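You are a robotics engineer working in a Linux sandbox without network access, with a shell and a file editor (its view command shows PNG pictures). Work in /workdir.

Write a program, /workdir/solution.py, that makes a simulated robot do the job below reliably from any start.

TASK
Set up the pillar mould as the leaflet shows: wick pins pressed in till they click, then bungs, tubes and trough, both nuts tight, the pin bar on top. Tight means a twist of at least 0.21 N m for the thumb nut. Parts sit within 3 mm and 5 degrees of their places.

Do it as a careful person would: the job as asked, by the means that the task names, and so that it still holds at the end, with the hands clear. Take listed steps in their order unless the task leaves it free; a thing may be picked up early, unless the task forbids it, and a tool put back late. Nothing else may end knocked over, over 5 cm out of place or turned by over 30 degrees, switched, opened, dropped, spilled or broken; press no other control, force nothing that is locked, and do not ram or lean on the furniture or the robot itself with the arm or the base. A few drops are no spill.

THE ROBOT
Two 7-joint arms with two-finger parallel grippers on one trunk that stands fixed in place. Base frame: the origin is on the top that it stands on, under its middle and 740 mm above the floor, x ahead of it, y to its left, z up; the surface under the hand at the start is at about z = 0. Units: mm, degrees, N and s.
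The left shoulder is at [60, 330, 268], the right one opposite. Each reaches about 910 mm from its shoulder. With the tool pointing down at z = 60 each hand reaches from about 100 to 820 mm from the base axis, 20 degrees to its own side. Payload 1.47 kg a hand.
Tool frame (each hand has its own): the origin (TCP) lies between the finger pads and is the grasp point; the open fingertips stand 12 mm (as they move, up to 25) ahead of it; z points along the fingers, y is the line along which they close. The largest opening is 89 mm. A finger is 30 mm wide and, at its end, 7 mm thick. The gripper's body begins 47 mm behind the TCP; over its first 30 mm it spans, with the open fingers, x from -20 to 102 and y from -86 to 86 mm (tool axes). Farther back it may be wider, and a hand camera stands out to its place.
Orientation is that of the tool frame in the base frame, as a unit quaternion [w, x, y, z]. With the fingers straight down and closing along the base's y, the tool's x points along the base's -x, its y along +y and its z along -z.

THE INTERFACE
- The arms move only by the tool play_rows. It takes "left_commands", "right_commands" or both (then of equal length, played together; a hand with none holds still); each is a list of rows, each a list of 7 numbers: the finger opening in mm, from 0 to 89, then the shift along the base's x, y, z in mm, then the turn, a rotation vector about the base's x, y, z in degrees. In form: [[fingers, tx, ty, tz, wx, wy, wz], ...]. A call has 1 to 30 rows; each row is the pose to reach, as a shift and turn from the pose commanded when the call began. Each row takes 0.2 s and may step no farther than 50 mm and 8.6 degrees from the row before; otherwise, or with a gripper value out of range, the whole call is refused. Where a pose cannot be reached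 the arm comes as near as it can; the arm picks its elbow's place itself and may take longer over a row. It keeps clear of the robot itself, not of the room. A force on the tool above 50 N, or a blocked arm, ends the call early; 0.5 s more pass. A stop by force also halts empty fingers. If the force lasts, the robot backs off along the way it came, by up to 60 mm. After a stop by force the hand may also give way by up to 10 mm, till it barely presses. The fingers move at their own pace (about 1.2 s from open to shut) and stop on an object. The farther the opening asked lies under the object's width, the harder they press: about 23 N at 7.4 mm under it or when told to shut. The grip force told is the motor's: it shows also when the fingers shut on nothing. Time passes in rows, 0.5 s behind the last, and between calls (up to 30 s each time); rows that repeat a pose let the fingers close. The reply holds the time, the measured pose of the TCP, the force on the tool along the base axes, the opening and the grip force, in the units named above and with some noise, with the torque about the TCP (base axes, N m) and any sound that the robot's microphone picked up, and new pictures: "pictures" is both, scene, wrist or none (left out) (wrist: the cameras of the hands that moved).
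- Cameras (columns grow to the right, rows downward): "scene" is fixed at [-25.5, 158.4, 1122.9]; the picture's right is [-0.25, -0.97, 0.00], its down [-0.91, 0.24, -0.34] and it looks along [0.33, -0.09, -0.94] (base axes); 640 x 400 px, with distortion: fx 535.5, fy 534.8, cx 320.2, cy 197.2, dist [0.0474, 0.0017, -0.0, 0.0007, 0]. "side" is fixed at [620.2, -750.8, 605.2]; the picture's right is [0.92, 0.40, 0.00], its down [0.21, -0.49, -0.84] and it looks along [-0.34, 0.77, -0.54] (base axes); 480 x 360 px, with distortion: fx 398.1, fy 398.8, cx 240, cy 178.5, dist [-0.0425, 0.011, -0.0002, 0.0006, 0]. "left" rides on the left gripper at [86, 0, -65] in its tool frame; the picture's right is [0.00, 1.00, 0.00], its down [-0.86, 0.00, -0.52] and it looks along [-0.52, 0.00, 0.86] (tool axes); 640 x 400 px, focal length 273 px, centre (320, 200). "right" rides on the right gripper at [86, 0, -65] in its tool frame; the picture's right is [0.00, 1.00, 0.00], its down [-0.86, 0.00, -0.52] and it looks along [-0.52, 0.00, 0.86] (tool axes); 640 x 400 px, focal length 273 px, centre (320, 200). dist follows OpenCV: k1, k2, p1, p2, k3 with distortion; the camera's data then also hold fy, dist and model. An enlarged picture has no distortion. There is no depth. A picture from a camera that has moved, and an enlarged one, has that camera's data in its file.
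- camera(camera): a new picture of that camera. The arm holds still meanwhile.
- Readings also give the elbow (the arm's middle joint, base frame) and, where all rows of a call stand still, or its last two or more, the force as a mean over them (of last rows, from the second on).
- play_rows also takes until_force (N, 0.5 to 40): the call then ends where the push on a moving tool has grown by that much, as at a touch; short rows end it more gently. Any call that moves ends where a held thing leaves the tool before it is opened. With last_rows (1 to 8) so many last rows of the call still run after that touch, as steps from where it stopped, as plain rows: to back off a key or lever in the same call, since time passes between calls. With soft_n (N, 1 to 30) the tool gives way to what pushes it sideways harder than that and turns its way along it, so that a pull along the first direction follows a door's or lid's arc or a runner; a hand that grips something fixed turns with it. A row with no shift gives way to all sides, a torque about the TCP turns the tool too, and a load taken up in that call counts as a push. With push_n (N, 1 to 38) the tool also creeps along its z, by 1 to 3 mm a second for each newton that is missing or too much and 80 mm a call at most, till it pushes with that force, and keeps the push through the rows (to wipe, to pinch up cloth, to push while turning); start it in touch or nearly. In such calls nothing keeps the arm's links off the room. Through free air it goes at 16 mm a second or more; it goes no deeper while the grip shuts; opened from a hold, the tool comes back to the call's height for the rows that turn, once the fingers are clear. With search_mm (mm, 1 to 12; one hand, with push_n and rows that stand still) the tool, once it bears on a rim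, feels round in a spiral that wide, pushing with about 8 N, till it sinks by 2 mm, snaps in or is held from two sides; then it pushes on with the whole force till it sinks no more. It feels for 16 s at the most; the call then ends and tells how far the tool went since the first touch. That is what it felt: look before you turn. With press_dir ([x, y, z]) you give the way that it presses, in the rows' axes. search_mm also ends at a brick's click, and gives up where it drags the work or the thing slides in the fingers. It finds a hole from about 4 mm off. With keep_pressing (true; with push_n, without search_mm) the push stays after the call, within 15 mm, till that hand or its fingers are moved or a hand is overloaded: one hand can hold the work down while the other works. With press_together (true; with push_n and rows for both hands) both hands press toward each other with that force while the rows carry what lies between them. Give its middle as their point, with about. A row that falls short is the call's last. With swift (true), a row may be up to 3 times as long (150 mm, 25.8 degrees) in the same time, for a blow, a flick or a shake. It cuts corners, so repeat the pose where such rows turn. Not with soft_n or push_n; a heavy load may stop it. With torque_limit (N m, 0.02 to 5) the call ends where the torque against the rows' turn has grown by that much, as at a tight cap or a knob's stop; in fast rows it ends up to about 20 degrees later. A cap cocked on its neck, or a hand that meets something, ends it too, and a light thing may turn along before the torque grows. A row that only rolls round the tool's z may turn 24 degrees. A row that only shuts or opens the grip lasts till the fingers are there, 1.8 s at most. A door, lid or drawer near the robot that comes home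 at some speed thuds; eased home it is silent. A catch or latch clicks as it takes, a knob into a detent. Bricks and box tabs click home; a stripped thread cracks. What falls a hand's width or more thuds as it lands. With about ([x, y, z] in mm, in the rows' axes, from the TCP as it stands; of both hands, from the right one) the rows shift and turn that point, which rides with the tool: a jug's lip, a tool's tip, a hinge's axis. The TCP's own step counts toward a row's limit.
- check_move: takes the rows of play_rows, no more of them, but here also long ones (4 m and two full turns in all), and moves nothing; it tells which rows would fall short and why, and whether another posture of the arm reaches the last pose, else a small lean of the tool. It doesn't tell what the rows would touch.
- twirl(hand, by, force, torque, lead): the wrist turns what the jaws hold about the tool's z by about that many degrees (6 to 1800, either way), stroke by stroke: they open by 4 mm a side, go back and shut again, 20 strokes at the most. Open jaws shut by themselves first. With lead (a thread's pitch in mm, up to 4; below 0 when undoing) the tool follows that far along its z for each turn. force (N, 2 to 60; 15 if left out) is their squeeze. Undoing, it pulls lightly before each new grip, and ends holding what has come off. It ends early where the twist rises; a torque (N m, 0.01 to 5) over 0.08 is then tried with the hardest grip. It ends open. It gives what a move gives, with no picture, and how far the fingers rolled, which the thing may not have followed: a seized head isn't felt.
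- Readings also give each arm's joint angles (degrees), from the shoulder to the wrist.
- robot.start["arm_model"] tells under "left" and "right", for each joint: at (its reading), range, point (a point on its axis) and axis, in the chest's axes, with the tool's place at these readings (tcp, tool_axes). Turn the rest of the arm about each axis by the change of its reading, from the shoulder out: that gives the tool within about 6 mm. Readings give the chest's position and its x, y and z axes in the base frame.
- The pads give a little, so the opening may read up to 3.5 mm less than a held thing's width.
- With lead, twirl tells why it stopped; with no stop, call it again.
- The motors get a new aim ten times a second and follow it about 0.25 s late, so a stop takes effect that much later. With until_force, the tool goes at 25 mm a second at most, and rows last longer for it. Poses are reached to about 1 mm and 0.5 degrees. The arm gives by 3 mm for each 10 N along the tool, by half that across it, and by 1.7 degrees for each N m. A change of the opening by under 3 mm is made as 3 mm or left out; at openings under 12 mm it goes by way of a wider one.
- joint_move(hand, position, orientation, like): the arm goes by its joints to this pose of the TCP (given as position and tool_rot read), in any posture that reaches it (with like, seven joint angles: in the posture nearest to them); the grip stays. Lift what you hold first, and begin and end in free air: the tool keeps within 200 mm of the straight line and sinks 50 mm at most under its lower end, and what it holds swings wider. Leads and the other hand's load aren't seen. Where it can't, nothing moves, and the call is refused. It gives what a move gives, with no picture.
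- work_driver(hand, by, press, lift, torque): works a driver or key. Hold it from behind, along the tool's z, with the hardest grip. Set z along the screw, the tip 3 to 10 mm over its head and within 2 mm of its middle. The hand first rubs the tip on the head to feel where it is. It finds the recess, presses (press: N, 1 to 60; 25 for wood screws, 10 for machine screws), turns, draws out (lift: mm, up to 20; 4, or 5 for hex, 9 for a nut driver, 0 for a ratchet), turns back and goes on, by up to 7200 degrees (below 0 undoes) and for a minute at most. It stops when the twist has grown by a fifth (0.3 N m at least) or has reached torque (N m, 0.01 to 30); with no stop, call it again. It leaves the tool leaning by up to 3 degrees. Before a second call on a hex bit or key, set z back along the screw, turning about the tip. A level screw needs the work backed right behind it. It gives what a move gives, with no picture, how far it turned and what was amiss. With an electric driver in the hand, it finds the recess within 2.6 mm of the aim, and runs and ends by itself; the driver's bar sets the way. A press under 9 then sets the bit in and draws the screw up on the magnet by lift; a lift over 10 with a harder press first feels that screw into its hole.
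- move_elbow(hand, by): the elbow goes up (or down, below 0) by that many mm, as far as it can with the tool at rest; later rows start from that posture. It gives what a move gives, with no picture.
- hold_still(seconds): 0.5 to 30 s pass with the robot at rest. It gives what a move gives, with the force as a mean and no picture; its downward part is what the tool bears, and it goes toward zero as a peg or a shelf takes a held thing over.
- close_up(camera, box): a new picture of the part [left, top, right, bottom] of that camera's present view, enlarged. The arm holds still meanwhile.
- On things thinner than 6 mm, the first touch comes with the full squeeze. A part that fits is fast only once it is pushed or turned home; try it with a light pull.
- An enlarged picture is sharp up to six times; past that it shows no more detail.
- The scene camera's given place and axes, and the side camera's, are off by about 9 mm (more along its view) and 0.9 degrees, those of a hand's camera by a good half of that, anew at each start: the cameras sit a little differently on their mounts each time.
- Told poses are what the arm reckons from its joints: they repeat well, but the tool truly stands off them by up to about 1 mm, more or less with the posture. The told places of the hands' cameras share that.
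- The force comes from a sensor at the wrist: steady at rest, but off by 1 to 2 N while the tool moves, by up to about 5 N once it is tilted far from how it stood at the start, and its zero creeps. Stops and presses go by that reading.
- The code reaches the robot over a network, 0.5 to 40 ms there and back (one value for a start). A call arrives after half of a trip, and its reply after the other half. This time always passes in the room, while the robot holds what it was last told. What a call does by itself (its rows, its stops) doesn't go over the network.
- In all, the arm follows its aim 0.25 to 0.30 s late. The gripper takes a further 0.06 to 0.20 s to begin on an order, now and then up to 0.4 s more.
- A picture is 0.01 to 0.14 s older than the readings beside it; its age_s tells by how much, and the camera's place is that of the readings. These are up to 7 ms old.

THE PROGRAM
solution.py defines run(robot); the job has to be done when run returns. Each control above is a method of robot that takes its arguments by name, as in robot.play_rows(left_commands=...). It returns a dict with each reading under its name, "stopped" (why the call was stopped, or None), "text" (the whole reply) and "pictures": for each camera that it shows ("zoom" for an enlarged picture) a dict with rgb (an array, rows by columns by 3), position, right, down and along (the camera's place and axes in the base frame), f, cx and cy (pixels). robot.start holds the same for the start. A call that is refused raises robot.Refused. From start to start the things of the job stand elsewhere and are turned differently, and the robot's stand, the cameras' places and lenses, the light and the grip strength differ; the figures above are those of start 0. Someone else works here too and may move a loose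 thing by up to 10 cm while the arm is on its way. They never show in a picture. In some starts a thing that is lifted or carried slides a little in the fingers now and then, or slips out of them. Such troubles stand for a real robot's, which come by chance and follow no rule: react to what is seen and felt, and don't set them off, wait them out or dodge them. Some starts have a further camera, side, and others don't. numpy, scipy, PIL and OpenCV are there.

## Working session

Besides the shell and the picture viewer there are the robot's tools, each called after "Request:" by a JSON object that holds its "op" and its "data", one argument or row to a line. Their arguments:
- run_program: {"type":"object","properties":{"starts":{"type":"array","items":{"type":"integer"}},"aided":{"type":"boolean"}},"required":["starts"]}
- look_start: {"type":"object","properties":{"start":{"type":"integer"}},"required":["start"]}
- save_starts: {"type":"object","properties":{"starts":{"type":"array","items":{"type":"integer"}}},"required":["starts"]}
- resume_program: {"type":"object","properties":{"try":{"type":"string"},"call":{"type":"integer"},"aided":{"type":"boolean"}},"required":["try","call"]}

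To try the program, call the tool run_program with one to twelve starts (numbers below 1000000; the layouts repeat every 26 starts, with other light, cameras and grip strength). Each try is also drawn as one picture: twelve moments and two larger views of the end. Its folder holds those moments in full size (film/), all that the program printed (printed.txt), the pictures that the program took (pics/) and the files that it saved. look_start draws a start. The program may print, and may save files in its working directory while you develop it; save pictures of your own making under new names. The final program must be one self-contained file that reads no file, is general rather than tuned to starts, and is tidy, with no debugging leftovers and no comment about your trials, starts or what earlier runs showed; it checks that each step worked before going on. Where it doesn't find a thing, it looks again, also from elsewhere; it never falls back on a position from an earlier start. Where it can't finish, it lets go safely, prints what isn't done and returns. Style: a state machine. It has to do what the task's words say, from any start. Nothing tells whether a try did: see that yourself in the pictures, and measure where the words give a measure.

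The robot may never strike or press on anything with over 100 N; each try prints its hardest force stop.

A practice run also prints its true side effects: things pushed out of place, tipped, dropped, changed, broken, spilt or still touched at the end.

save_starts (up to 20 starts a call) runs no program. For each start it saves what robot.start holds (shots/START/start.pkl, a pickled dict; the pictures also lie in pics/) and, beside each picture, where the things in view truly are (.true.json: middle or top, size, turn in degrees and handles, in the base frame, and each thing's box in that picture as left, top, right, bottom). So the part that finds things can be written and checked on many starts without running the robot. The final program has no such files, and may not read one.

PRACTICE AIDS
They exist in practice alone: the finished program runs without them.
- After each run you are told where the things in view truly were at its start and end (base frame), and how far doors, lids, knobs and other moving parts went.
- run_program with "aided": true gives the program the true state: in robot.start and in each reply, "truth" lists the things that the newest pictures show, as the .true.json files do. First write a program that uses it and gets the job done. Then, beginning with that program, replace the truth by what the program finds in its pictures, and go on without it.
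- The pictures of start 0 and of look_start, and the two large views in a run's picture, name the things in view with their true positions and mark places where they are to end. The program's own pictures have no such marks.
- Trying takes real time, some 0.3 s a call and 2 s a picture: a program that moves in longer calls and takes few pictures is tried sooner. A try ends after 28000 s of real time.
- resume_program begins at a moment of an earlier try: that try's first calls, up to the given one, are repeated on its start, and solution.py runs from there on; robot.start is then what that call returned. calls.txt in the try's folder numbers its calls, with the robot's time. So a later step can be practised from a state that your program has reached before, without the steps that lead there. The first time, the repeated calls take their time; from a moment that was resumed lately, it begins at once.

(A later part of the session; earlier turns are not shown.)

```bash
cd /workdir; cat src/e_room.py
```

```text
# ---------------------------------------------------------------- the room and the plans

def hand_boxes(opening):
    """The gripper as boxes in the tool frame that run back from it: least and most x, most y, and most z."""
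    inner, reach = opening / 2, finger_reach(opening)
    corner, behind = (np.interp(opening, [0, 28, 62, 89], values) for values in ([56, 65, 78, 87], [40, 44, 56, 68]))
    return np.array([
        [-16, 16, inner + 8, reach], [-16, 16, inner + 13, reach - 9], [-16, 16, inner + 18, reach - 38],  # fingers
        [-8, 8, (inner + 18 + corner) / 2, (reach - behind) / 2 - 12], [-8, 8, corner, 8 - behind],        # their links
        [-22, 22, 50, -47], [-38, 38, 52, -90], [-56, 0, 17, -80], [-48, 48, 48, -150],                    # the body
        [75, 108, 22, -63], [0, 108, 15, -98]]).T                                                          # the camera


HAND_CORNERS = np.array([(x, y, front) for low_x, high_x, half_y, front in (*hand_boxes(70).T, (75, 108, 22, -120))
                         for x in (low_x, high_x) for y in (-half_y, half_y)])


def hand_gaps(points, tool, opening):
    """How far each of these points, given from the TCP, stays from the gripper and from its way there."""
    low_x, high_x, half_y, front = hand_boxes(opening)
    x, y, z = np.moveaxis(points @ tool, -1, 0)[..., None]
    beyond = np.stack([np.maximum(low_x - x, x - high_x), np.abs(y) - half_y, np.maximum(z - front, -300 - z)])
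    return (np.linalg.norm(np.maximum(beyond, 0), axis=0) + np.minimum(beyond.max(0), 0)).min(-1)


def hand_clearance(points, place, tool, opening):
    return float(hand_gaps(points - place, tool, opening).min(initial=99))


def hand_depths(tool, opening):
    """How far the fingertips, and the rest of the gripper, reach under the TCP."""
    low_x, high_x, _, front = hand_boxes(opening)
    depths = -front * tool[2, 2] - np.minimum(low_x * tool[2, 0], high_x * tool[2, 0])
    return depths[0], depths[3:].max()


def grasp_path(thing, tool):
    """The TCP's places on its way to grip a thing: at carrying height, just over it, and at the grip."""
    kind = thing.kind
    grip = thing.point(z=kind.tip) - tool @ [-19 * tool[2, 0], 0, finger_reach(kind.gap)]
    over = grip + max(30, kind.height - kind.tip + 14) * UP
    return np.array([over + tool[:, 2] * max(CARRY_HEIGHT - over[2], 0) / tool[2, 2], over, grip])


def load_clearance(points, thing, tool):
    """How far these points stay from a thing that is drawn away along a leaning tool."""
    high, over, grip = grasp_path(thing, tool)
    points = points[:, None] - (np.linspace(over, high, 16) - grip)
    beside, under = np.maximum(thing.outline_distance(points), 0), np.minimum(points[..., 2] - thing.centre[2], 0)
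    return float(np.hypot(beside, under).min(initial=99))


class Room:
    """What is known of the table: the mould, the loose things, the leaflet and the wall."""

    def __init__(self, hands):
        self.hands, self.base, self.block, self.leaflet = hands, None, None, None
        self.edge, self.loose, self.fitted = COLUMNS[0, 1] + 170, [], set()

    def seated(self, kind, slot, foot=None):
        return Thing(self.base.point(slot, kind.seat if foot is None else foot), self.base.yaw, kind)

    def ahead(self, kind):
        """The room as it will be when this kind's turn comes."""
        room, earlier = copy(self), ORDER[:ORDER.index(kind)]
        room.fitted = {(other, slot) for other in earlier for slot in other.slots}
        room.loose = [thing for thing in self.loose if thing.kind not in earlier]
        return room

    def standing(self):
        """Everything on the table but the leaflet."""
        mould = [self.seated(kind, slot) for kind, slots in ((POST, STUDS), (SOCKET, SOCKETS)) for slot in slots]
        return [thing for thing in (self.base, self.block, *mould, *(self.seated(*part) for part in self.fitted), *self.loose) if thing]

    def missing(self, kind):
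        """How many things of this kind are neither on the mould nor known to lie anywhere."""
        return len(kind.slots) - sum(thing.kind is kind for thing in self.standing())

    def accounts_for(self, found):
        """Whether what was taken for a thing is one that is known, the trough's edge, or print on the leaflet."""
        ends, middle = np.array([found.centre, found.point(z=found.kind.height)]), found.middle()
        offset = middle - self.leaflet_point(0, middle[2])
        printed = middle[2] > 10 and abs(offset @ heading(self.leaflet.yaw)) < 230 and -20 < offset @ heading(self.leaflet.yaw + 90) < 12
        return printed and not found.kind.long or any(
            apart(other.middle(), middle) < 15 if other.kind is found.kind else
            found.kind is PIN and other.kind is TROUGH and np.abs(other.outline_distance(ends)).max() < 5 for other in self.standing())

    def leaflet_point(self, along, z):
        """A point on the leaflet's face, which leans back from its lower edge."""
        return self.leaflet.point(along, z, LEAFLET.width / 2 - 0.65 * z)

    def floor(self, place):
        """The height of the flat top that is under this place."""
        tops = [other.point(z=other.kind.height)[2] for other in self.standing() if other.kind.long and other.outline_distance(place) < 0]
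        return max([top for top in tops if top < place[2] + 2], default=0.0)

    def settled(self, pin, pointing):
        """A lying pin as found, made level where it lies on a flat top, and turned to the way it is known to point."""
        middle, axis = pin.middle(), pin.axis
        level = self.floor(middle + 2 * UP) + PIN.width / 2
        if abs(pin.tilt() - 90) < 2.5 and middle[2] < level + 3:
            middle, axis = at(middle, level), heading(pin.yaw)
        axis = axis if axis @ pointing >= 0 else -axis
        return Fallen(middle - PIN.height / 2 * axis, bearing(axis), PIN, axis, axis @ pointing > 0.7)

    def obstacles(self, thing, known_as=None, within=230):
        """Points on all that stands near this thing, but for itself and what it is threaded on."""
        points = [other.surface() for other in self.standing() if other is not known_as and (
            other.kind.long or other in self.loose or isinstance(thing, Fallen)
            or apart(other.centre, thing.centre) > max(thing.kind.width / 2 - 2, 3))]
        ring = heading(np.arange(0, 360, 12.0))
        for z in np.arange(10, 350, 20.0):
            points += [at(column, z) + (54 if 20 < z < 190 else 66) * ring for column in COLUMNS]
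            points.append(z * UP + (52 if z < 120 else 30) * ring)
        along, z = (grid.ravel() for grid in np.meshgrid(np.arange(-150, 151, 15.0), np.arange(5, 350, 25.0)))
        points += [np.c_[thing.centre[0] + along, np.full(len(z), self.edge + WALL_GAP), z], np.c_[np.full(len(z), BACK_WALL), thing.centre[1] + along, z]]
        points.append(self.leaflet_point(*(grid.reshape(-1, 1) for grid in np.meshgrid(np.linspace(-220, 220, 45), np.linspace(0, 235, 24)))))
        points = np.vstack(points)
        return points[thing.outline_distance(points) < within]

    def arm_is_clear(self, hand, joints, corners=HAND_CORNERS):
        """Whether the arm at these angles keeps off the walls, the mast and the other arm's resting place."""
        points, axes, tcp, tool = hand.chain.forward(joints)
        housings = np.vstack([points[[3, 5]] + 85 * np.abs(axes[[3, 5]]), tcp - 290 * tool[:, 2]]) + 50
        extremes = np.vstack([housings, tcp + corners @ tool.T])[:, :2]
        line = np.vstack([np.linspace(points[3], points[5], 5), points[6], tcp - 70 * tool[:, 2]])
        other = COLUMNS[(1 + hand.side) // 2]
        return ((extremes + 12 < [BACK_WALL, self.edge + WALL_GAP]).all()
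                and np.hypot(line[:, 0], line[:, 1]).min() > 105 and np.hypot(*(line - other)[:, :2].T).min() > 245)

    def wrist_is_clear(self, hand, place, tool, obstacles):
        """Whether the wrist and forearm of a leaning hand keep off the table and these points."""
        points, axes, _, _ = hand.chain.forward(hand.posture(place, tool))
        balls = np.vstack([np.linspace(points[5], points[3], 6), points[5] + np.outer([-50, 50], axes[5]), place - 250 * tool[:, 2]])
        return min(balls[:, 2].min(), np.linalg.norm(obstacles[:, None] - balls, axis=-1).min(initial=99)) > 66

    def admits(self, hand, place, tool, corners=HAND_CORNERS):
        """Whether the arm can take this pose, with room for its elbow to swing aside where it is tightly folded."""
        joints = hand.posture(place, tool)
        if joints is None or abs(joints[6]) > 162 or joints[3] < 38 or not self.arm_is_clear(hand, joints, corners):
            return False
        elbow = hand.chain.forward(joints)[0][3]
        sway = heading(bearing(elbow - hand.shoulder) + np.linspace(-1, 1, 9) * np.interp(joints[3], [168, 176], [0, 40]))
        return (hand.shoulder + apart(elbow, hand.shoulder) * sway)[:, 1].max() + 110 < self.edge + WALL_GAP

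    def staging(self, hand, place, tool):
        """The nearest place from which the arm can swing freely, or None."""
        outward = hand.azimuth(place)
        shifts = [(length * (1 + abs(np.sin(np.radians(way)))), length * heading(outward + way))
                  for length in range(30, 300, 30) for way in range(0, 360, 30)]
        for _, shift in [(0, 0)] + sorted(shifts, key=lambda one: one[0]):
            spot = place + shift
            if (spot[0] > 150 and min(apart(spot, column) for column in COLUMNS) > 265
                    and apart(spot, hand.shoulder) < 620
                    and all(self.admits(hand, place + share * shift, tool) for share in (1, 0.7, 0.5, 0.3)[:1 + 3 * np.any(shift)])):
                return spot
        return None

    def outlook(self, hand, outward, radius=380.0, lean=-15.0):
        """A pose high over the table, turned outward by this much or as nearly as the room allows."""
        for angle in sorted(range(-80, 75, 5), key=lambda angle: abs(angle - outward)):
            angle *= hand.side
            place, tool = at(hand.shoulder + radius * heading(angle), 380), attitude(angle + 180, lean)
            if self.admits(hand, place, tool):
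                break
        return place, tool


@dataclass
class Plan:
    """Which hand takes which thing, how its tool stands at both ends, and how much room that leaves."""
    hand: Hand
    thing: Thing
    lean: float
    yaw: float
    end_yaw: float
    room: float
    spot: Thing = None      # where the thing is set down on the way; None where it goes to the mould

    @property
    def end_lean(self):
        return self.lean


@dataclass
class Rescue(Plan):
    """A plan for a fallen thing, which the hand grips low down and tips toward upright."""
    grip: np.ndarray = None
    opening: float = 0.0
    tipping: float = 0.0
    drop: np.ndarray = None     # the TCP's place when the thing or a finger meets what it is put on
    slot: float = None          # the socket that a pin goes to

    @property
    def end_lean(self):
        return self.lean + self.tipping


@dataclass
class Shove(Plan):
    """A plan to push a thing into the open with the shut fingers, or to draw it there by its top."""
    start: np.ndarray = None
    stroke: np.ndarray = None
    on_top: bool = False


class Planner:
    """Chooses grips that keep the hand clear of everything, and a stop on the way where one is needed."""
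    LEAST, FAIR, AMPLE = 2.0, 6.0, 14.0
    LEANS = (0.0, -15.0, 15.0, -30.0, 30.0, 40.0)

    LOWEST = {PIN: -2.0, BUNG: 72.0}    # how low the foot of a held part is taken, where that is not its seat

    def __init__(self, room, refused):
        self.room, self.refused = room, refused

    def was_refused(self, hand, thing, lean, yaw, within=25):
        return any(hand is who and lean == how and apart(thing.middle(), where) < 15 and abs(wrap(yaw - way)) < within
                   for who, how, where, way in self.refused)

    def stance(self, hand, thing, lean, yaws, points):
        """The roomiest of these yaws at which the hand reaches the thing, as (room, yaw), or None."""
        if not 70 < apart(thing.centre, hand.shoulder) < 740:
            return None
        ranked = []
        for yaw in yaws:
            if not self.was_refused(hand, thing, lean, yaw, 10):
                tool = attitude(yaw, lean)
                free = hand_clearance(points, grasp_path(thing, tool)[2], tool, thing.kind.opening)
                room = min(self.AMPLE, free, load_clearance(points, thing, tool) if lean and thing in self.room.loose else 99)
                ranked.append((room + 0.3 * min(free, 19) - 0.02 * abs(wrap(yaw - hand.azimuth(thing.centre) - 180)), room, yaw))
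        for _, room, yaw in sorted(ranked, reverse=True):
            tool = attitude(yaw, lean)
            high, over, grip = grasp_path(thing, tool)
            if (room >= self.LEAST and all(self.room.admits(hand, place, tool) for place in (grip, high, over, (over + high) / 2))
                    and self.room.staging(hand, high, tool) is not None):
                return room, yaw
        return None

    def vantages(self, place):
        """A hand, and three of its poses from which it sees this place from well apart."""
        best = (0.0, None, ())
        for hand in sorted(self.room.hands, key=lambda hand: abs(apart(place, hand.shoulder) - 330)):
            poses = []
            for yaw, back in product(hand.azimuth(place) + 180 + np.arange(-140, 141, 20), (110, 200, 20)):
                spot, tool = at(place - back * heading(yaw), CARRY_HEIGHT), attitude(yaw)
                eye = spot + tool @ CAMERA_AT
                if (min(apart(point, column) for point in np.linspace(place, eye, 12) for column in COLUMNS) > 65
                        and min(apart(spot, column) for column in COLUMNS) > 200 and np.hypot(*spot[:2]) > 150
                        and self.room.admits(hand, spot, tool) and self.room.staging(hand, spot, tool) is not None):
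                    poses.append((spot, tool, eye, abs(back - 110) + 0.1 * abs(apart(spot, hand.shoulder) - 380)))
            for trio in combinations(poses, 3):
                spread = min(250, *(apart(a[2], b[2]) for a, b in combinations(trio, 2))) - 0.2 * sum(one[3] for one in trio)
                best = max(best, (spread, hand, [one[:2] for one in trio]), key=lambda choice: choice[0])
            if best[0] > 190:
                break
        return best[1:]

    def on_mould(self, thing):
        """A plan to grip a thing that is on the mould."""
        ways = (0, 180) if thing.kind.long else (30, -30, 150, -150)
        for hand in sorted(self.room.hands, key=lambda hand: abs(apart(thing.centre, hand.shoulder) - 380)):
            stance = self.stance(hand, thing, 0.0, [thing.yaw + way for way in ways], np.zeros((0, 3)))
            if stance:
                return Plan(hand, thing, 0.0, stance[1], stance[1], stance[0])
        raise Stuck("the mould is out of reach")

    def leans(self, kind):
        return self.LEANS[:3] if kind.long else self.LEANS

    def pick_yaws(self, thing):
        if thing.kind is PIN:
            return [thing.yaw + way for way in range(0, 360, 15) if abs(wrap(way, 180)) > 20]
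        return [thing.yaw, thing.yaw + 180] if thing.kind.long else list(range(0, 360, 15))

    def direct(self, thing, slot, known_as=None):
        """The best plan that takes the thing straight to its place on the mould, or None."""
        kind, plans = thing.kind, []
        target = self.room.seated(kind, slot, self.LOWEST.get(kind))
        here = self.room.obstacles(thing, known_as or thing)
        there = self.room.obstacles(target) if not kind.long else np.zeros((0, 3))
        ways = (0, 180) if kind.long else (30, -30, 150, -150) if kind is not NUT else (60, -60, 120, -120)
        for lean in self.leans(kind) if kind is PIN or kind.long else (0.0,):
            for hand in self.room.hands:
                pick = self.stance(hand, thing, lean, self.pick_yaws(thing), here)
                fit = pick and self.stance(hand, target, lean, [target.yaw + way for way in ways], there)
                if pick and not kind.long and (not fit or fit[0] < self.FAIR):
                    fit = self.stance(hand, target, lean, target.yaw + np.arange(0, 360, 15), there)
                if fit:
                    plans.append(Plan(hand, thing, lean, pick[1], fit[1], pick[0]))
            if any(plan.room >= self.FAIR for plan in plans):
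                break
        return max(plans, default=None, key=lambda plan: plan.room - 0.02 * max(
            apart(place, plan.hand.shoulder) for place in (thing.centre, target.centre)))

    def spots(self, thing, margin=20):
        """Free places on the table for this thing to stand, the nearest first."""
        base = self.room.base
        spots = [Thing(base.point(along, 0, across), base.yaw, thing.kind)
                 for along in range(-450, 451, 25) for across in range(-240, 241, 15)]
        fallen = [other for other in self.room.loose if isinstance(other, Fallen) and other is not thing]
        for spot in sorted(spots, key=lambda spot: apart(spot.centre, thing.middle())):
            if (130 < spot.centre[0] < 540 and min(apart(spot.centre, column) for column in COLUMNS) > 250
                    and spot.surface()[:, 1].max() < self.room.edge - 60 - margin
                    and all(spot.outline_distance(other.surface()).min() > 80 for other in fallen)
                    and spot.outline_distance(self.room.obstacles(spot, thing)).min(initial=99) > margin):
                yield spot

    def landings(self, hand, thing, lean):
        """Free places where this hand can stand the thing, each with the tool's yaw there."""
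        for spot in self.spots(thing):
            drop = self.stance(hand, spot, lean, self.pick_yaws(spot), self.room.obstacles(spot, thing))
            if drop and drop[0] >= self.FAIR:
                yield spot, drop[1]

    def relay(self, thing, slot, least):
        """A plan that sets the thing down where it can be taken to the mould when its turn comes, or None."""
        here = self.room.obstacles(thing, thing)
        later = Planner(self.room.ahead(thing.kind), self.refused) if thing.kind.long else self
        for lean in self.leans(thing.kind):
            for hand in sorted(self.room.hands, key=lambda hand: apart(thing.centre, hand.shoulder)):
                pick = self.stance(hand, thing, lean, self.pick_yaws(thing), here)
                for spot, yaw in self.landings(hand, thing, lean) if pick and pick[0] >= least else ():
                    onward = later.direct(spot, slot, thing)
                    if onward and onward.room >= self.FAIR + 4:
                        return Plan(hand, thing, lean, pick[1], yaw, pick[0], spot)
        return None

    def make_room(self, kind):
        """A plan that moves a long thing which the growing mould would put out of reach, or None."""
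        for thing in self.room.loose:
            if thing.kind.long and ORDER.index(thing.kind) > ORDER.index(kind):
                plan = Planner(self.room.ahead(thing.kind), self.refused).direct(thing, 0.0)
                if not plan or plan.room < self.FAIR:
                    plan = self.relay(thing, 0.0, self.FAIR if kind in (PIN, BUNG) else self.LEAST)
                    if plan:
                        return plan
        return None

    def plan(self, kind, slot):
        """The best way to bring a thing of this kind to this place on the mould, or None."""
        target = self.room.seated(kind, slot)
        things = sorted((thing for thing in self.room.loose if thing.kind is kind and not isinstance(thing, Fallen)),
                        key=lambda thing: apart(thing.centre, target.centre))
        best = None
        for thing in things:
            plan = self.direct(thing, slot)
            if plan and (not best or plan.room - abs(plan.lean) > best.room - abs(best.lean)):
                best = plan
            if best and best.room >= self.AMPLE and not best.lean:
                break
        if kind is PIN or best and best.room >= self.FAIR:
            return best
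        leasts = (self.FAIR,) if best else (self.FAIR, self.LEAST)
        return next(filter(None, (self.relay(thing, slot, least) for least in leasts for thing in things)), best)
```

```bash
cd /workdir; cat src/c_find.py src/c_pose.py
```

```text
# ---------------------------------------------------------------- finding things

def tints(colours):
    """Red against green, green against blue, and brightness, as logarithms."""
    logs = np.log(colours + 8)
    return np.stack([logs[..., 0] - logs[..., 1], logs[..., 1] - logs[..., 2], logs[..., 1]], -1)


def wood_tint(rgb):
    """The tint of the table top, which is what most of the warm pixels show."""
    tint = tints(cv2.blur(rgb, (5, 5))[::4, ::4]).reshape(-1, 3)
    wooden = tint[(tint[:, 0] > 0.15) & (tint[:, 1] > 0.15) & (tint[:, 2] > 3.7)]
    return np.median(wooden if len(wooden) > 100 else tint, axis=0)


def qualities(colours, wood):
    """How red, tan, grey and so on these colours are: 0 for the table, about 1 for a part."""
    tint = tints(colours)
    reddish, golden, light = tint[..., 0], tint[..., 1], tint[..., 2] - wood[2]
    hue = golden - reddish * wood[1] / wood[0]
    grey = np.clip((0.7 - (reddish + golden) / (wood[0] + wood[1])) / 0.45, 0, 1)
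    green = np.clip((0.25 * golden + wood[0] - 0.33 - reddish) / 0.15, 0, 1)
    glare = np.clip((light - 0.5) / 0.3, 0, 1)
    tan = np.minimum(hue / 0.13, (wood[0] + 0.02 - reddish) / 0.1)
    return {"red": -hue / 0.6, "tan": tan * (1 - grey), "grey": grey, "green": green * (1 - glare),
            "brass": np.maximum((hue - 0.15) / 0.3 * (1 - grey), glare), "dark": (-light - 0.3) / 0.6}


def overhead(views, centre, half, step):
    """Qualities of the level patch round centre, as most of the views see them, and their places."""
    layers = {}
    for view in views:
        colours, places = view.plan(centre, half, step)
        unseen = ~view.shows(places) | view.behind_fingers(places)
        for name, layer in qualities(cv2.GaussianBlur(colours, (0, 0), 0.6), view.wood).items():
            layers.setdefault(name, []).append(np.where(unseen, np.inf, np.clip(layer, 0, 1)))
    seen = np.isfinite(layers["red"]).sum(0)
    middle = np.stack([np.maximum(seen - 1, 0) // 2, seen // 2]).clip(0, len(views) - 1)
    maps = {name: np.where(seen > 0, np.take_along_axis(np.sort(stack, 0), middle, 0).mean(0), 0).astype(np.float32)
            for name, stack in layers.items()}
    return dict(maps, seen=seen > 0), places


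def band(layer, step, inner, outer):
    """The mean of a layer between two radii round each cell."""
    reach = int(outer / step) + 1
    distance = np.hypot(*np.mgrid[-reach:reach + 1, -reach:reach + 1]) * step
    kernel = np.clip((outer - distance) / step + 0.5, 0, 1) * np.clip((distance - inner) / step + 0.5, 0, 1)
    return cv2.filter2D(layer, -1, kernel / kernel.sum())


def round_score(kind, maps, step):
    """How well each cell does as the middle of this round thing."""
    if kind is BUNG:
        return band(maps["red"], step, 3, 13) - band(maps["red"], step, 22, 28)
    if kind is NUT:
        return band(maps["brass"], step, 5, 13) - band(maps["brass"], step, 20, 26)
    rim = band(maps["grey"], step, 14, 16) - band(maps["grey"], step, 18, 21)
    hollow = band(maps["dark"], step, -1, 12) - band(maps["dark"], step, 14.5, 16)
    return 1.5 * np.minimum(rim, hollow)


def long_score(kind, maps, step, yaw):
    """How well each cell does as the middle of this long thing, lying at this yaw."""
    layer = maps[{BASE: "green", BLOCK: "tan", BAR: "tan"}.get(kind, "grey")]
    side = int(np.hypot(*layer.shape))
    spin = np.array([heading(yaw + 90), heading(yaw)])[:, 1::-1]
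    warp = np.c_[spin, side / 2 - spin @ (np.array(layer.shape[::-1]) - 1) / 2]
    upright = cv2.warpAffine(np.dstack([layer, maps["seen"]]).astype(np.float32), warp, (side, side))

    def mean(length, width, along=0.0, across=0.0):
        box = cv2.blur(upright, (2 * round(width / step / 2 - 0.5) + 1, 2 * round(length / step / 2 - 0.5) + 1))
        return np.roll(box[..., 0] / (0.3 + 0.7 * np.maximum(box[..., 1], 0.45)), (-round(along / step), -round(across / step)), (0, 1))

    near, far = (mean(kind.length, 10, across=way * (kind.width / 2 + 10)) for way in (1, -1))
    ends = sum(mean(20, kind.width, along=way * (kind.length / 2 + 12)) for way in (1, -1))
    flanks = near + 1 - far if kind is LEAFLET else np.maximum(near, far)
    score = mean(kind.length, kind.width - 2) - 0.15 * ends - flanks
    return cv2.warpAffine(score, warp, layer.shape[::-1], flags=cv2.INTER_LINEAR | cv2.WARP_INVERSE_MAP)


def search(kind, views, centre, half, least=0.5):
    """Poses where this kind of thing stands in the level patch round centre, the likeliest first."""
    step = 3.0 if kind.long else 1.5
    level = {TROUGH: 6.0, BUNG: 15.0}.get(kind, kind.height)
    maps, places = overhead(views, centre + level * UP, np.add(half, kind.length / 2 + 15), step)
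    yaws = np.arange(0, 180, 2.5) if kind.long else [0.0]
    scores = np.array([long_score(kind, maps, step, yaw) if kind.long else round_score(kind, maps, step) for yaw in yaws])
    score, which = scores.max(0), scores.argmax(0)
    score[(np.abs(places - at(centre, 0))[..., :2] > half).any(-1)] = 0
    score *= score == maximum_filter(score, 7)
    found = []
    for cell in np.argsort(-score, axis=None)[:np.count_nonzero(score > least)]:
        place = places.reshape(-1, 3)[cell]
        if all(apart(place, other.centre) > max(0.6 * kind.length, 28) for other in found):
            found.append(Pose(at(place, centre[2]), float(yaws[which.flat[cell]])))
    return found


def table_edge(views):
    """How far to the left the table top is seen to reach: a wall may stand right behind it."""
    layers = []
    for view in views:
        colours, places = view.plan(np.array([330.0, 680.0, 0.0]), (200, 300), 2.0)
        unseen = ~view.shows(places) | view.behind_fingers(places)
        layers.append(np.ma.array(tints(colours)[..., :2].sum(-1), mask=unseen))
    colour = np.ma.vstack(layers)
    profile = np.where(colour.count(0) > 40, np.ma.median(colour, axis=0).filled(0), 0)
    return float(places[0, np.cumsum(profile - 0.68 * np.median(profile[:40])).argmax(), 1])



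# ---------------------------------------------------------------- things that have fallen

FLANKS = {PIN: 3.6, TUBE: 15.5}
BORES = {BUNG: (5.5, 2.25), NUT: (3.7, 3.7)}


def climb(score, middles, axes, length, reach):
    """Improves poses by random steps that shrink from reach mm; gives the best one and its score."""
    chance = np.random.default_rng(0)
    for size in np.geomspace(reach, 0.25, 30):
        steps = chance.normal(0, size, (2, len(axes), max(24, 400 // len(axes)), 3))
        steps[:, :, 0] = 0
        middles, axes = middles[:, None] + 0.6 * steps[0], unit(axes[:, None] + steps[1] * 2 / length)
        values = score(middles.reshape(-1, 3), axes.reshape(-1, 3), size).reshape(steps.shape[1:3])
        kept = np.argsort(-values.max(1))[:max(len(values) * 7 // 8, 1)]
        middles, axes = (part[kept, values[kept].argmax(1)] for part in (middles, axes))
    return middles[0], axes[0], float(values.max())


def lump_layers(view, kind):
    """Where the picture has the colour of a bung or a nut (0 to 1), and the logarithm of its red."""
    colours = cv2.GaussianBlur(view.rgb, (0, 0), 0.8)
    quality = qualities(colours, view.wood)
    mask = 2 * quality["red"] - 0.3
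    if kind is NUT:
        mask = np.clip((np.log((colours[..., 1] + 2) / (colours[..., 2] + 2)) - view.wood[1] - 0.32) / 0.3, 0, 1)
        mask = np.maximum(mask, quality["brass"] * np.minimum(8 * cv2.GaussianBlur(mask, (0, 0), view.f / 60), 1))
    return np.clip(mask, 0, 1).astype(np.float32), np.log(colours[..., 0] + 8)


def lump_score(kind, views, layers, middles, axes, blur):
    """How well the outline and the bore of a bung or nut in these poses fit the pictures."""
    heights, radii = (np.array(RIMS[kind]) - [kind.height / 2, 0]).T
    total = 0.0
    for view, (mask, light) in zip(views, layers):
        sight = unit(middles[0] - view.place)
        across = unit(np.cross(sight, view.axes[1]))
        ways = heading(np.arange(0, 360, 15.0))[:, :2] @ np.array([across, np.cross(sight, across)])
        along, facing = axes @ ways.T, -axes @ sight
        spokes = ways - along[..., None] * axes[:, None]
        rim = (along[..., None] * heights + np.linalg.norm(spokes, axis=-1)[..., None] * radii).argmax(-1)
        spokes = unit(spokes)
        points = middles[:, None] + heights[rim, None] * axes[:, None] + radii[rim, None] * spokes
        for step in (0.5 + 0.4 * blur, 1.5 + blur):
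            total += (view.sample(points - step * ways, mask) - 0.5 * view.sample(points + step * ways, mask)).mean(1) / 2
        end = (middles + np.sign(facing)[:, None] * axes * kind.height / 2)[:, None]
        bore = np.take(BORES[kind], (facing > 0).astype(int))[:, None, None]
        inside, outside = (view.sample(end + radius * spokes[:, ::2], light) for radius in (0.6 * bore, bore + 1.2 + 0.6 * blur))
        total += 0.4 * np.minimum(2 * np.abs(facing), 1) * (np.clip((outside - inside) / 0.6, -1, 1).mean(1) - 0.4)
    lowest = (middles[:, 2:] + axes[:, 2:] * heights - np.hypot(axes[:, :1], axes[:, 1:2]) * radii).min(1)
    return total / len(views) + 0.03 * np.minimum(lowest + 1.5, 0)


def find_lumps(kind, views, centre, half):
    """Bungs or nuts round centre, however they lie, as (middle, axis, score)."""
    layers = [lump_layers(view, kind) for view in views]
    side, heights = np.arange(-half, half + 1, 3.0), np.arange(4, 150, 3.0)
    grid = at(centre, 0) + np.stack(np.meshgrid(side, side, heights, indexing="ij"), -1)
    axes = unit(np.array([way for way in product((-1, 0, 1), repeat=3) if any(way)] + 3 * [UP, -UP]))
    found, hints, untried = [], [mask.copy() for mask, _ in layers], np.ones(grid.shape[:3], bool)
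    for _ in range(8):
        hull = np.sort([view.sample(grid.reshape(-1, len(heights), 3), hint) for view, hint in zip(views, hints)], 0)
        hull = (0.4 * hull[0] + 0.6 * hull[1]).reshape(untried.shape)
        peak, bulk = best_place((gaussian_filter(hull, 2.2) - 0.6 * gaussian_filter(hull, (8, 8, 2))) * untried, grid)
        if bulk < 0.22:
            break
        middle, axis, score = climb(partial(lump_score, kind, views, layers), np.tile(peak, (len(axes), 1)), axes, 40, 4.0)
        found.append((middle, axis, score))
        untried &= np.linalg.norm(grid - peak, axis=-1) > 14
        for view, hint in zip(views, hints) if score > 0.75 else ():
            cv2.circle(hint, view.project(middle).astype(int).tolist(), int(17 / view.grain(middle)), 0, -1)
    return found


def unlike(one, other):
    """How far apart two tints are; 1 is a plain difference."""
    return np.linalg.norm((one - other) * [5.0, 5.0, 1.6], axis=-1)


def metallic(tint, wood):
    return np.clip((0.8 - (tint[..., 0] + tint[..., 1]) / (wood[0] + wood[1])) / 0.4, 0, 1)


def streak(kind, middle, left, right, wood):
    """From 0 to 1: whether these tints are bare metal that stands out from what is on both sides."""
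    metal = metallic(middle, wood)
    if kind is PIN:
        return metal * np.tanh(np.minimum(unlike(middle, left), unlike(middle, right)))
    return metal * np.prod([np.tanh(np.maximum((middle - side) @ [0, -2.5, 2.5], 0)) for side in (left, right)], 0) ** 0.5


def rod_score(kind, views, middles, axes, blur):
    """How well a pin or tube in these poses follows an even streak of bare metal that stops at both ends."""
    radius, half = kind.width / 2, kind.height / 2
    stations = np.r_[np.linspace(2 + blur - half, half - 2 - blur, 16), -half - 2 - blur, half + 2 + blur, -half - 9, half + 9]
    line, scores = middles[:, None] + stations[:, None] * axes[:, None], []
    for view in views:
        across = unit(np.cross(axes, middles - view.place))[:, None]
        face = np.cross(axes[:, None], across)
        left, right = (tints(view.sample(line + way * FLANKS[kind] * across)) for way in (-1, 1))
        lanes = np.array([tints(view.sample(line + radius * (share * across + np.sqrt(1 - share ** 2) * face))) for share in (-0.4, 0, 0.4)])
        found = streak(kind, lanes, left, right, view.wood).mean(0)
        if kind is PIN:
            scores.append(found[:, :16].mean(1) + 0.15 * (found[:, [0, 15]].mean(1) - 3 * found[:, 16:].mean(1)))
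        else:
            even = np.exp(-1.5 * unlike(lanes[:, :, :16], np.median(lanes[:, :, :16], axis=2, keepdims=True)).mean(0))
            ends = np.tanh(unlike(lanes[:, :, [0, 15]], lanes[:, :, 16:18])) * even[:, [0, 15]]
            scores.append(0.7 * (found[:, :16] * even).mean(1) + 0.4 * ends.mean((0, 2)))
    lowest = middles[:, 2] - half * np.abs(axes[:, 2]) - radius * np.hypot(axes[:, 0], axes[:, 1])
    return 0.7 * np.mean(scores, 0) + 0.3 * np.min(scores, 0) + 0.03 * np.minimum(lowest + 0.5, 0)


def streaks_in(view, kind, centre, half):
    """Where this picture, laid flat, shows streaks as long as a pin or tube: their ends, the likeliest first."""
    step, count, found = FLANKS[kind] / 4, round(kind.height / 4), []
    along, across = np.arange(-half, half, 4.0), np.arange(-half, half, step)
    for yaw in np.arange(0, 180, 1.5 if kind is PIN else 6):
        places = at(centre, 12) + along[:, None, None] * heading(yaw) + across[None, :, None] * heading(yaw + 90)
        tint = tints(cv2.blur(view.sample(places), (1, 3)))
        layer = streak(kind, tint, np.roll(tint, 4, 1), np.roll(tint, -4, 1), view.wood) * view.shows(places)
        score = 2.5 * cv2.blur(layer, (3, count)) - 2.25 * cv2.blur(layer, (3, count * 3 // 2))
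        peaks = (score == maximum_filter(score, (count, 9))) & (score > 0.15)
        found += [(value, place, yaw) for value, place in zip(score[peaks], places[peaks])]
    kept = []
    for _, place, yaw in sorted(found, key=lambda one: -one[0]):
        if all(abs(wrap(yaw - way, 180)) > 12 or apart(place, other) > 0.4 * kind.height for other, way in kept):
            kept.append((place, yaw))
    return [place + np.outer([-0.5, 0.5], kind.height * heading(yaw)) for place, yaw in kept[:4]]


def find_rods(kind, views, centre, half):
    """Pins or tubes that lie round centre, as (middle, axis, score)."""
    score, found = partial(rod_score, kind, views), []
    heights = np.array(list(product(np.r_[0:30:2.0, 30:70:4.0] + kind.width / 2, repeat=2)))
    for view in views:
        for ends in streaks_in(view, kind, centre, half + 0.8 * kind.height):
            first, second = (view.at_height(end, z[:, None]) for end, z in zip(ends, heights.T))
            middles, axes = (first + second) / 2, unit(second - first)
            best = np.argsort(-score(middles, axes, 5))[:6]
            found.append(climb(score, middles[best], axes[best], kind.height, 2 + kind.width / 6))
    return found


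def find_standing_tubes(views, centre, half):
    """Tubes that stand round centre, on the table or on something, as (middle, axis, score)."""
    layers = [overhead(views, at(centre, z + TUBE.height), half + 25, 1.0) for z in np.arange(0, 40, 2.0)]
    score = np.array([round_score(TUBE, maps, 1.0) for maps, _ in layers])
    peaks = (score == maximum_filter(score, (41, 25, 25))) & (score > 0.5)
    tops = np.array([places for _, places in layers])[peaks]
    return [(top - TUBE.height / 2 * UP, UP, value) for top, value in zip(tops, score[peaks])]


def locate(kind, views, centre, half, strictness=1.0):
    """The things of this kind that views from several sides show round centre, the likeliest first."""
    if len(views) < 2:
        return []
    if kind.long:
        return [Thing(pose.centre, pose.yaw, kind) for z in (0, kind.seat) for pose in search(kind, views, at(centre, z), half, 0.4)]
    found = (find_lumps if kind in BORES else find_rods)(kind, views, centre, half)
    found += find_standing_tubes(views, centre, half) if kind is TUBE else []
    things = []
    for middle, axis, score in sorted(found, key=lambda one: -one[2]):
        if score > strictness * (0.56 if kind in FLANKS else 0.67) and all(apart(middle, other.middle()) > 15 for other in things):
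            foot = middle - kind.height / 2 * axis
            level = next((z for z in (0, BASE.height, BLOCK.height) if abs(foot[2] - z) < 2.5), foot[2])
            things.append(Thing(at(middle, level), 0.0, kind) if axis[2] > 0.97 else Fallen(foot, bearing(axis), kind, axis))
    return things


def pointedness(view, end, outward):
    """From -1 to 1: whether a pin's end near this place is blunt or pointed; 0 where the picture doesn't tell."""
    along, across = np.arange(-22, 14, 0.25), np.arange(-4.5, 4.6, 0.25)
    strip = end + along[:, None, None] * outward + across[:, None] * unit(np.cross(outward, end - view.place))
    widths = metallic(tints(cv2.GaussianBlur(view.sample(strip), (0, 0), 1.0)), view.wood).sum(1) / 4
    tip = 52 + int(np.argmax(widths[52:-12] < 0.7))
    shaft = widths[tip - 52:tip - 28]
    if not view.shows(strip).all() or view.behind_fingers(end) or not 2 < shaft.min() < shaft.max() < 5.6 or widths[tip:tip + 8].max() > 0.7:
        return 0.0
    return float(np.clip((0.8 - widths[tip - 14:tip - 2].mean() / shaft.mean()) / 0.12, -1, 1))
```

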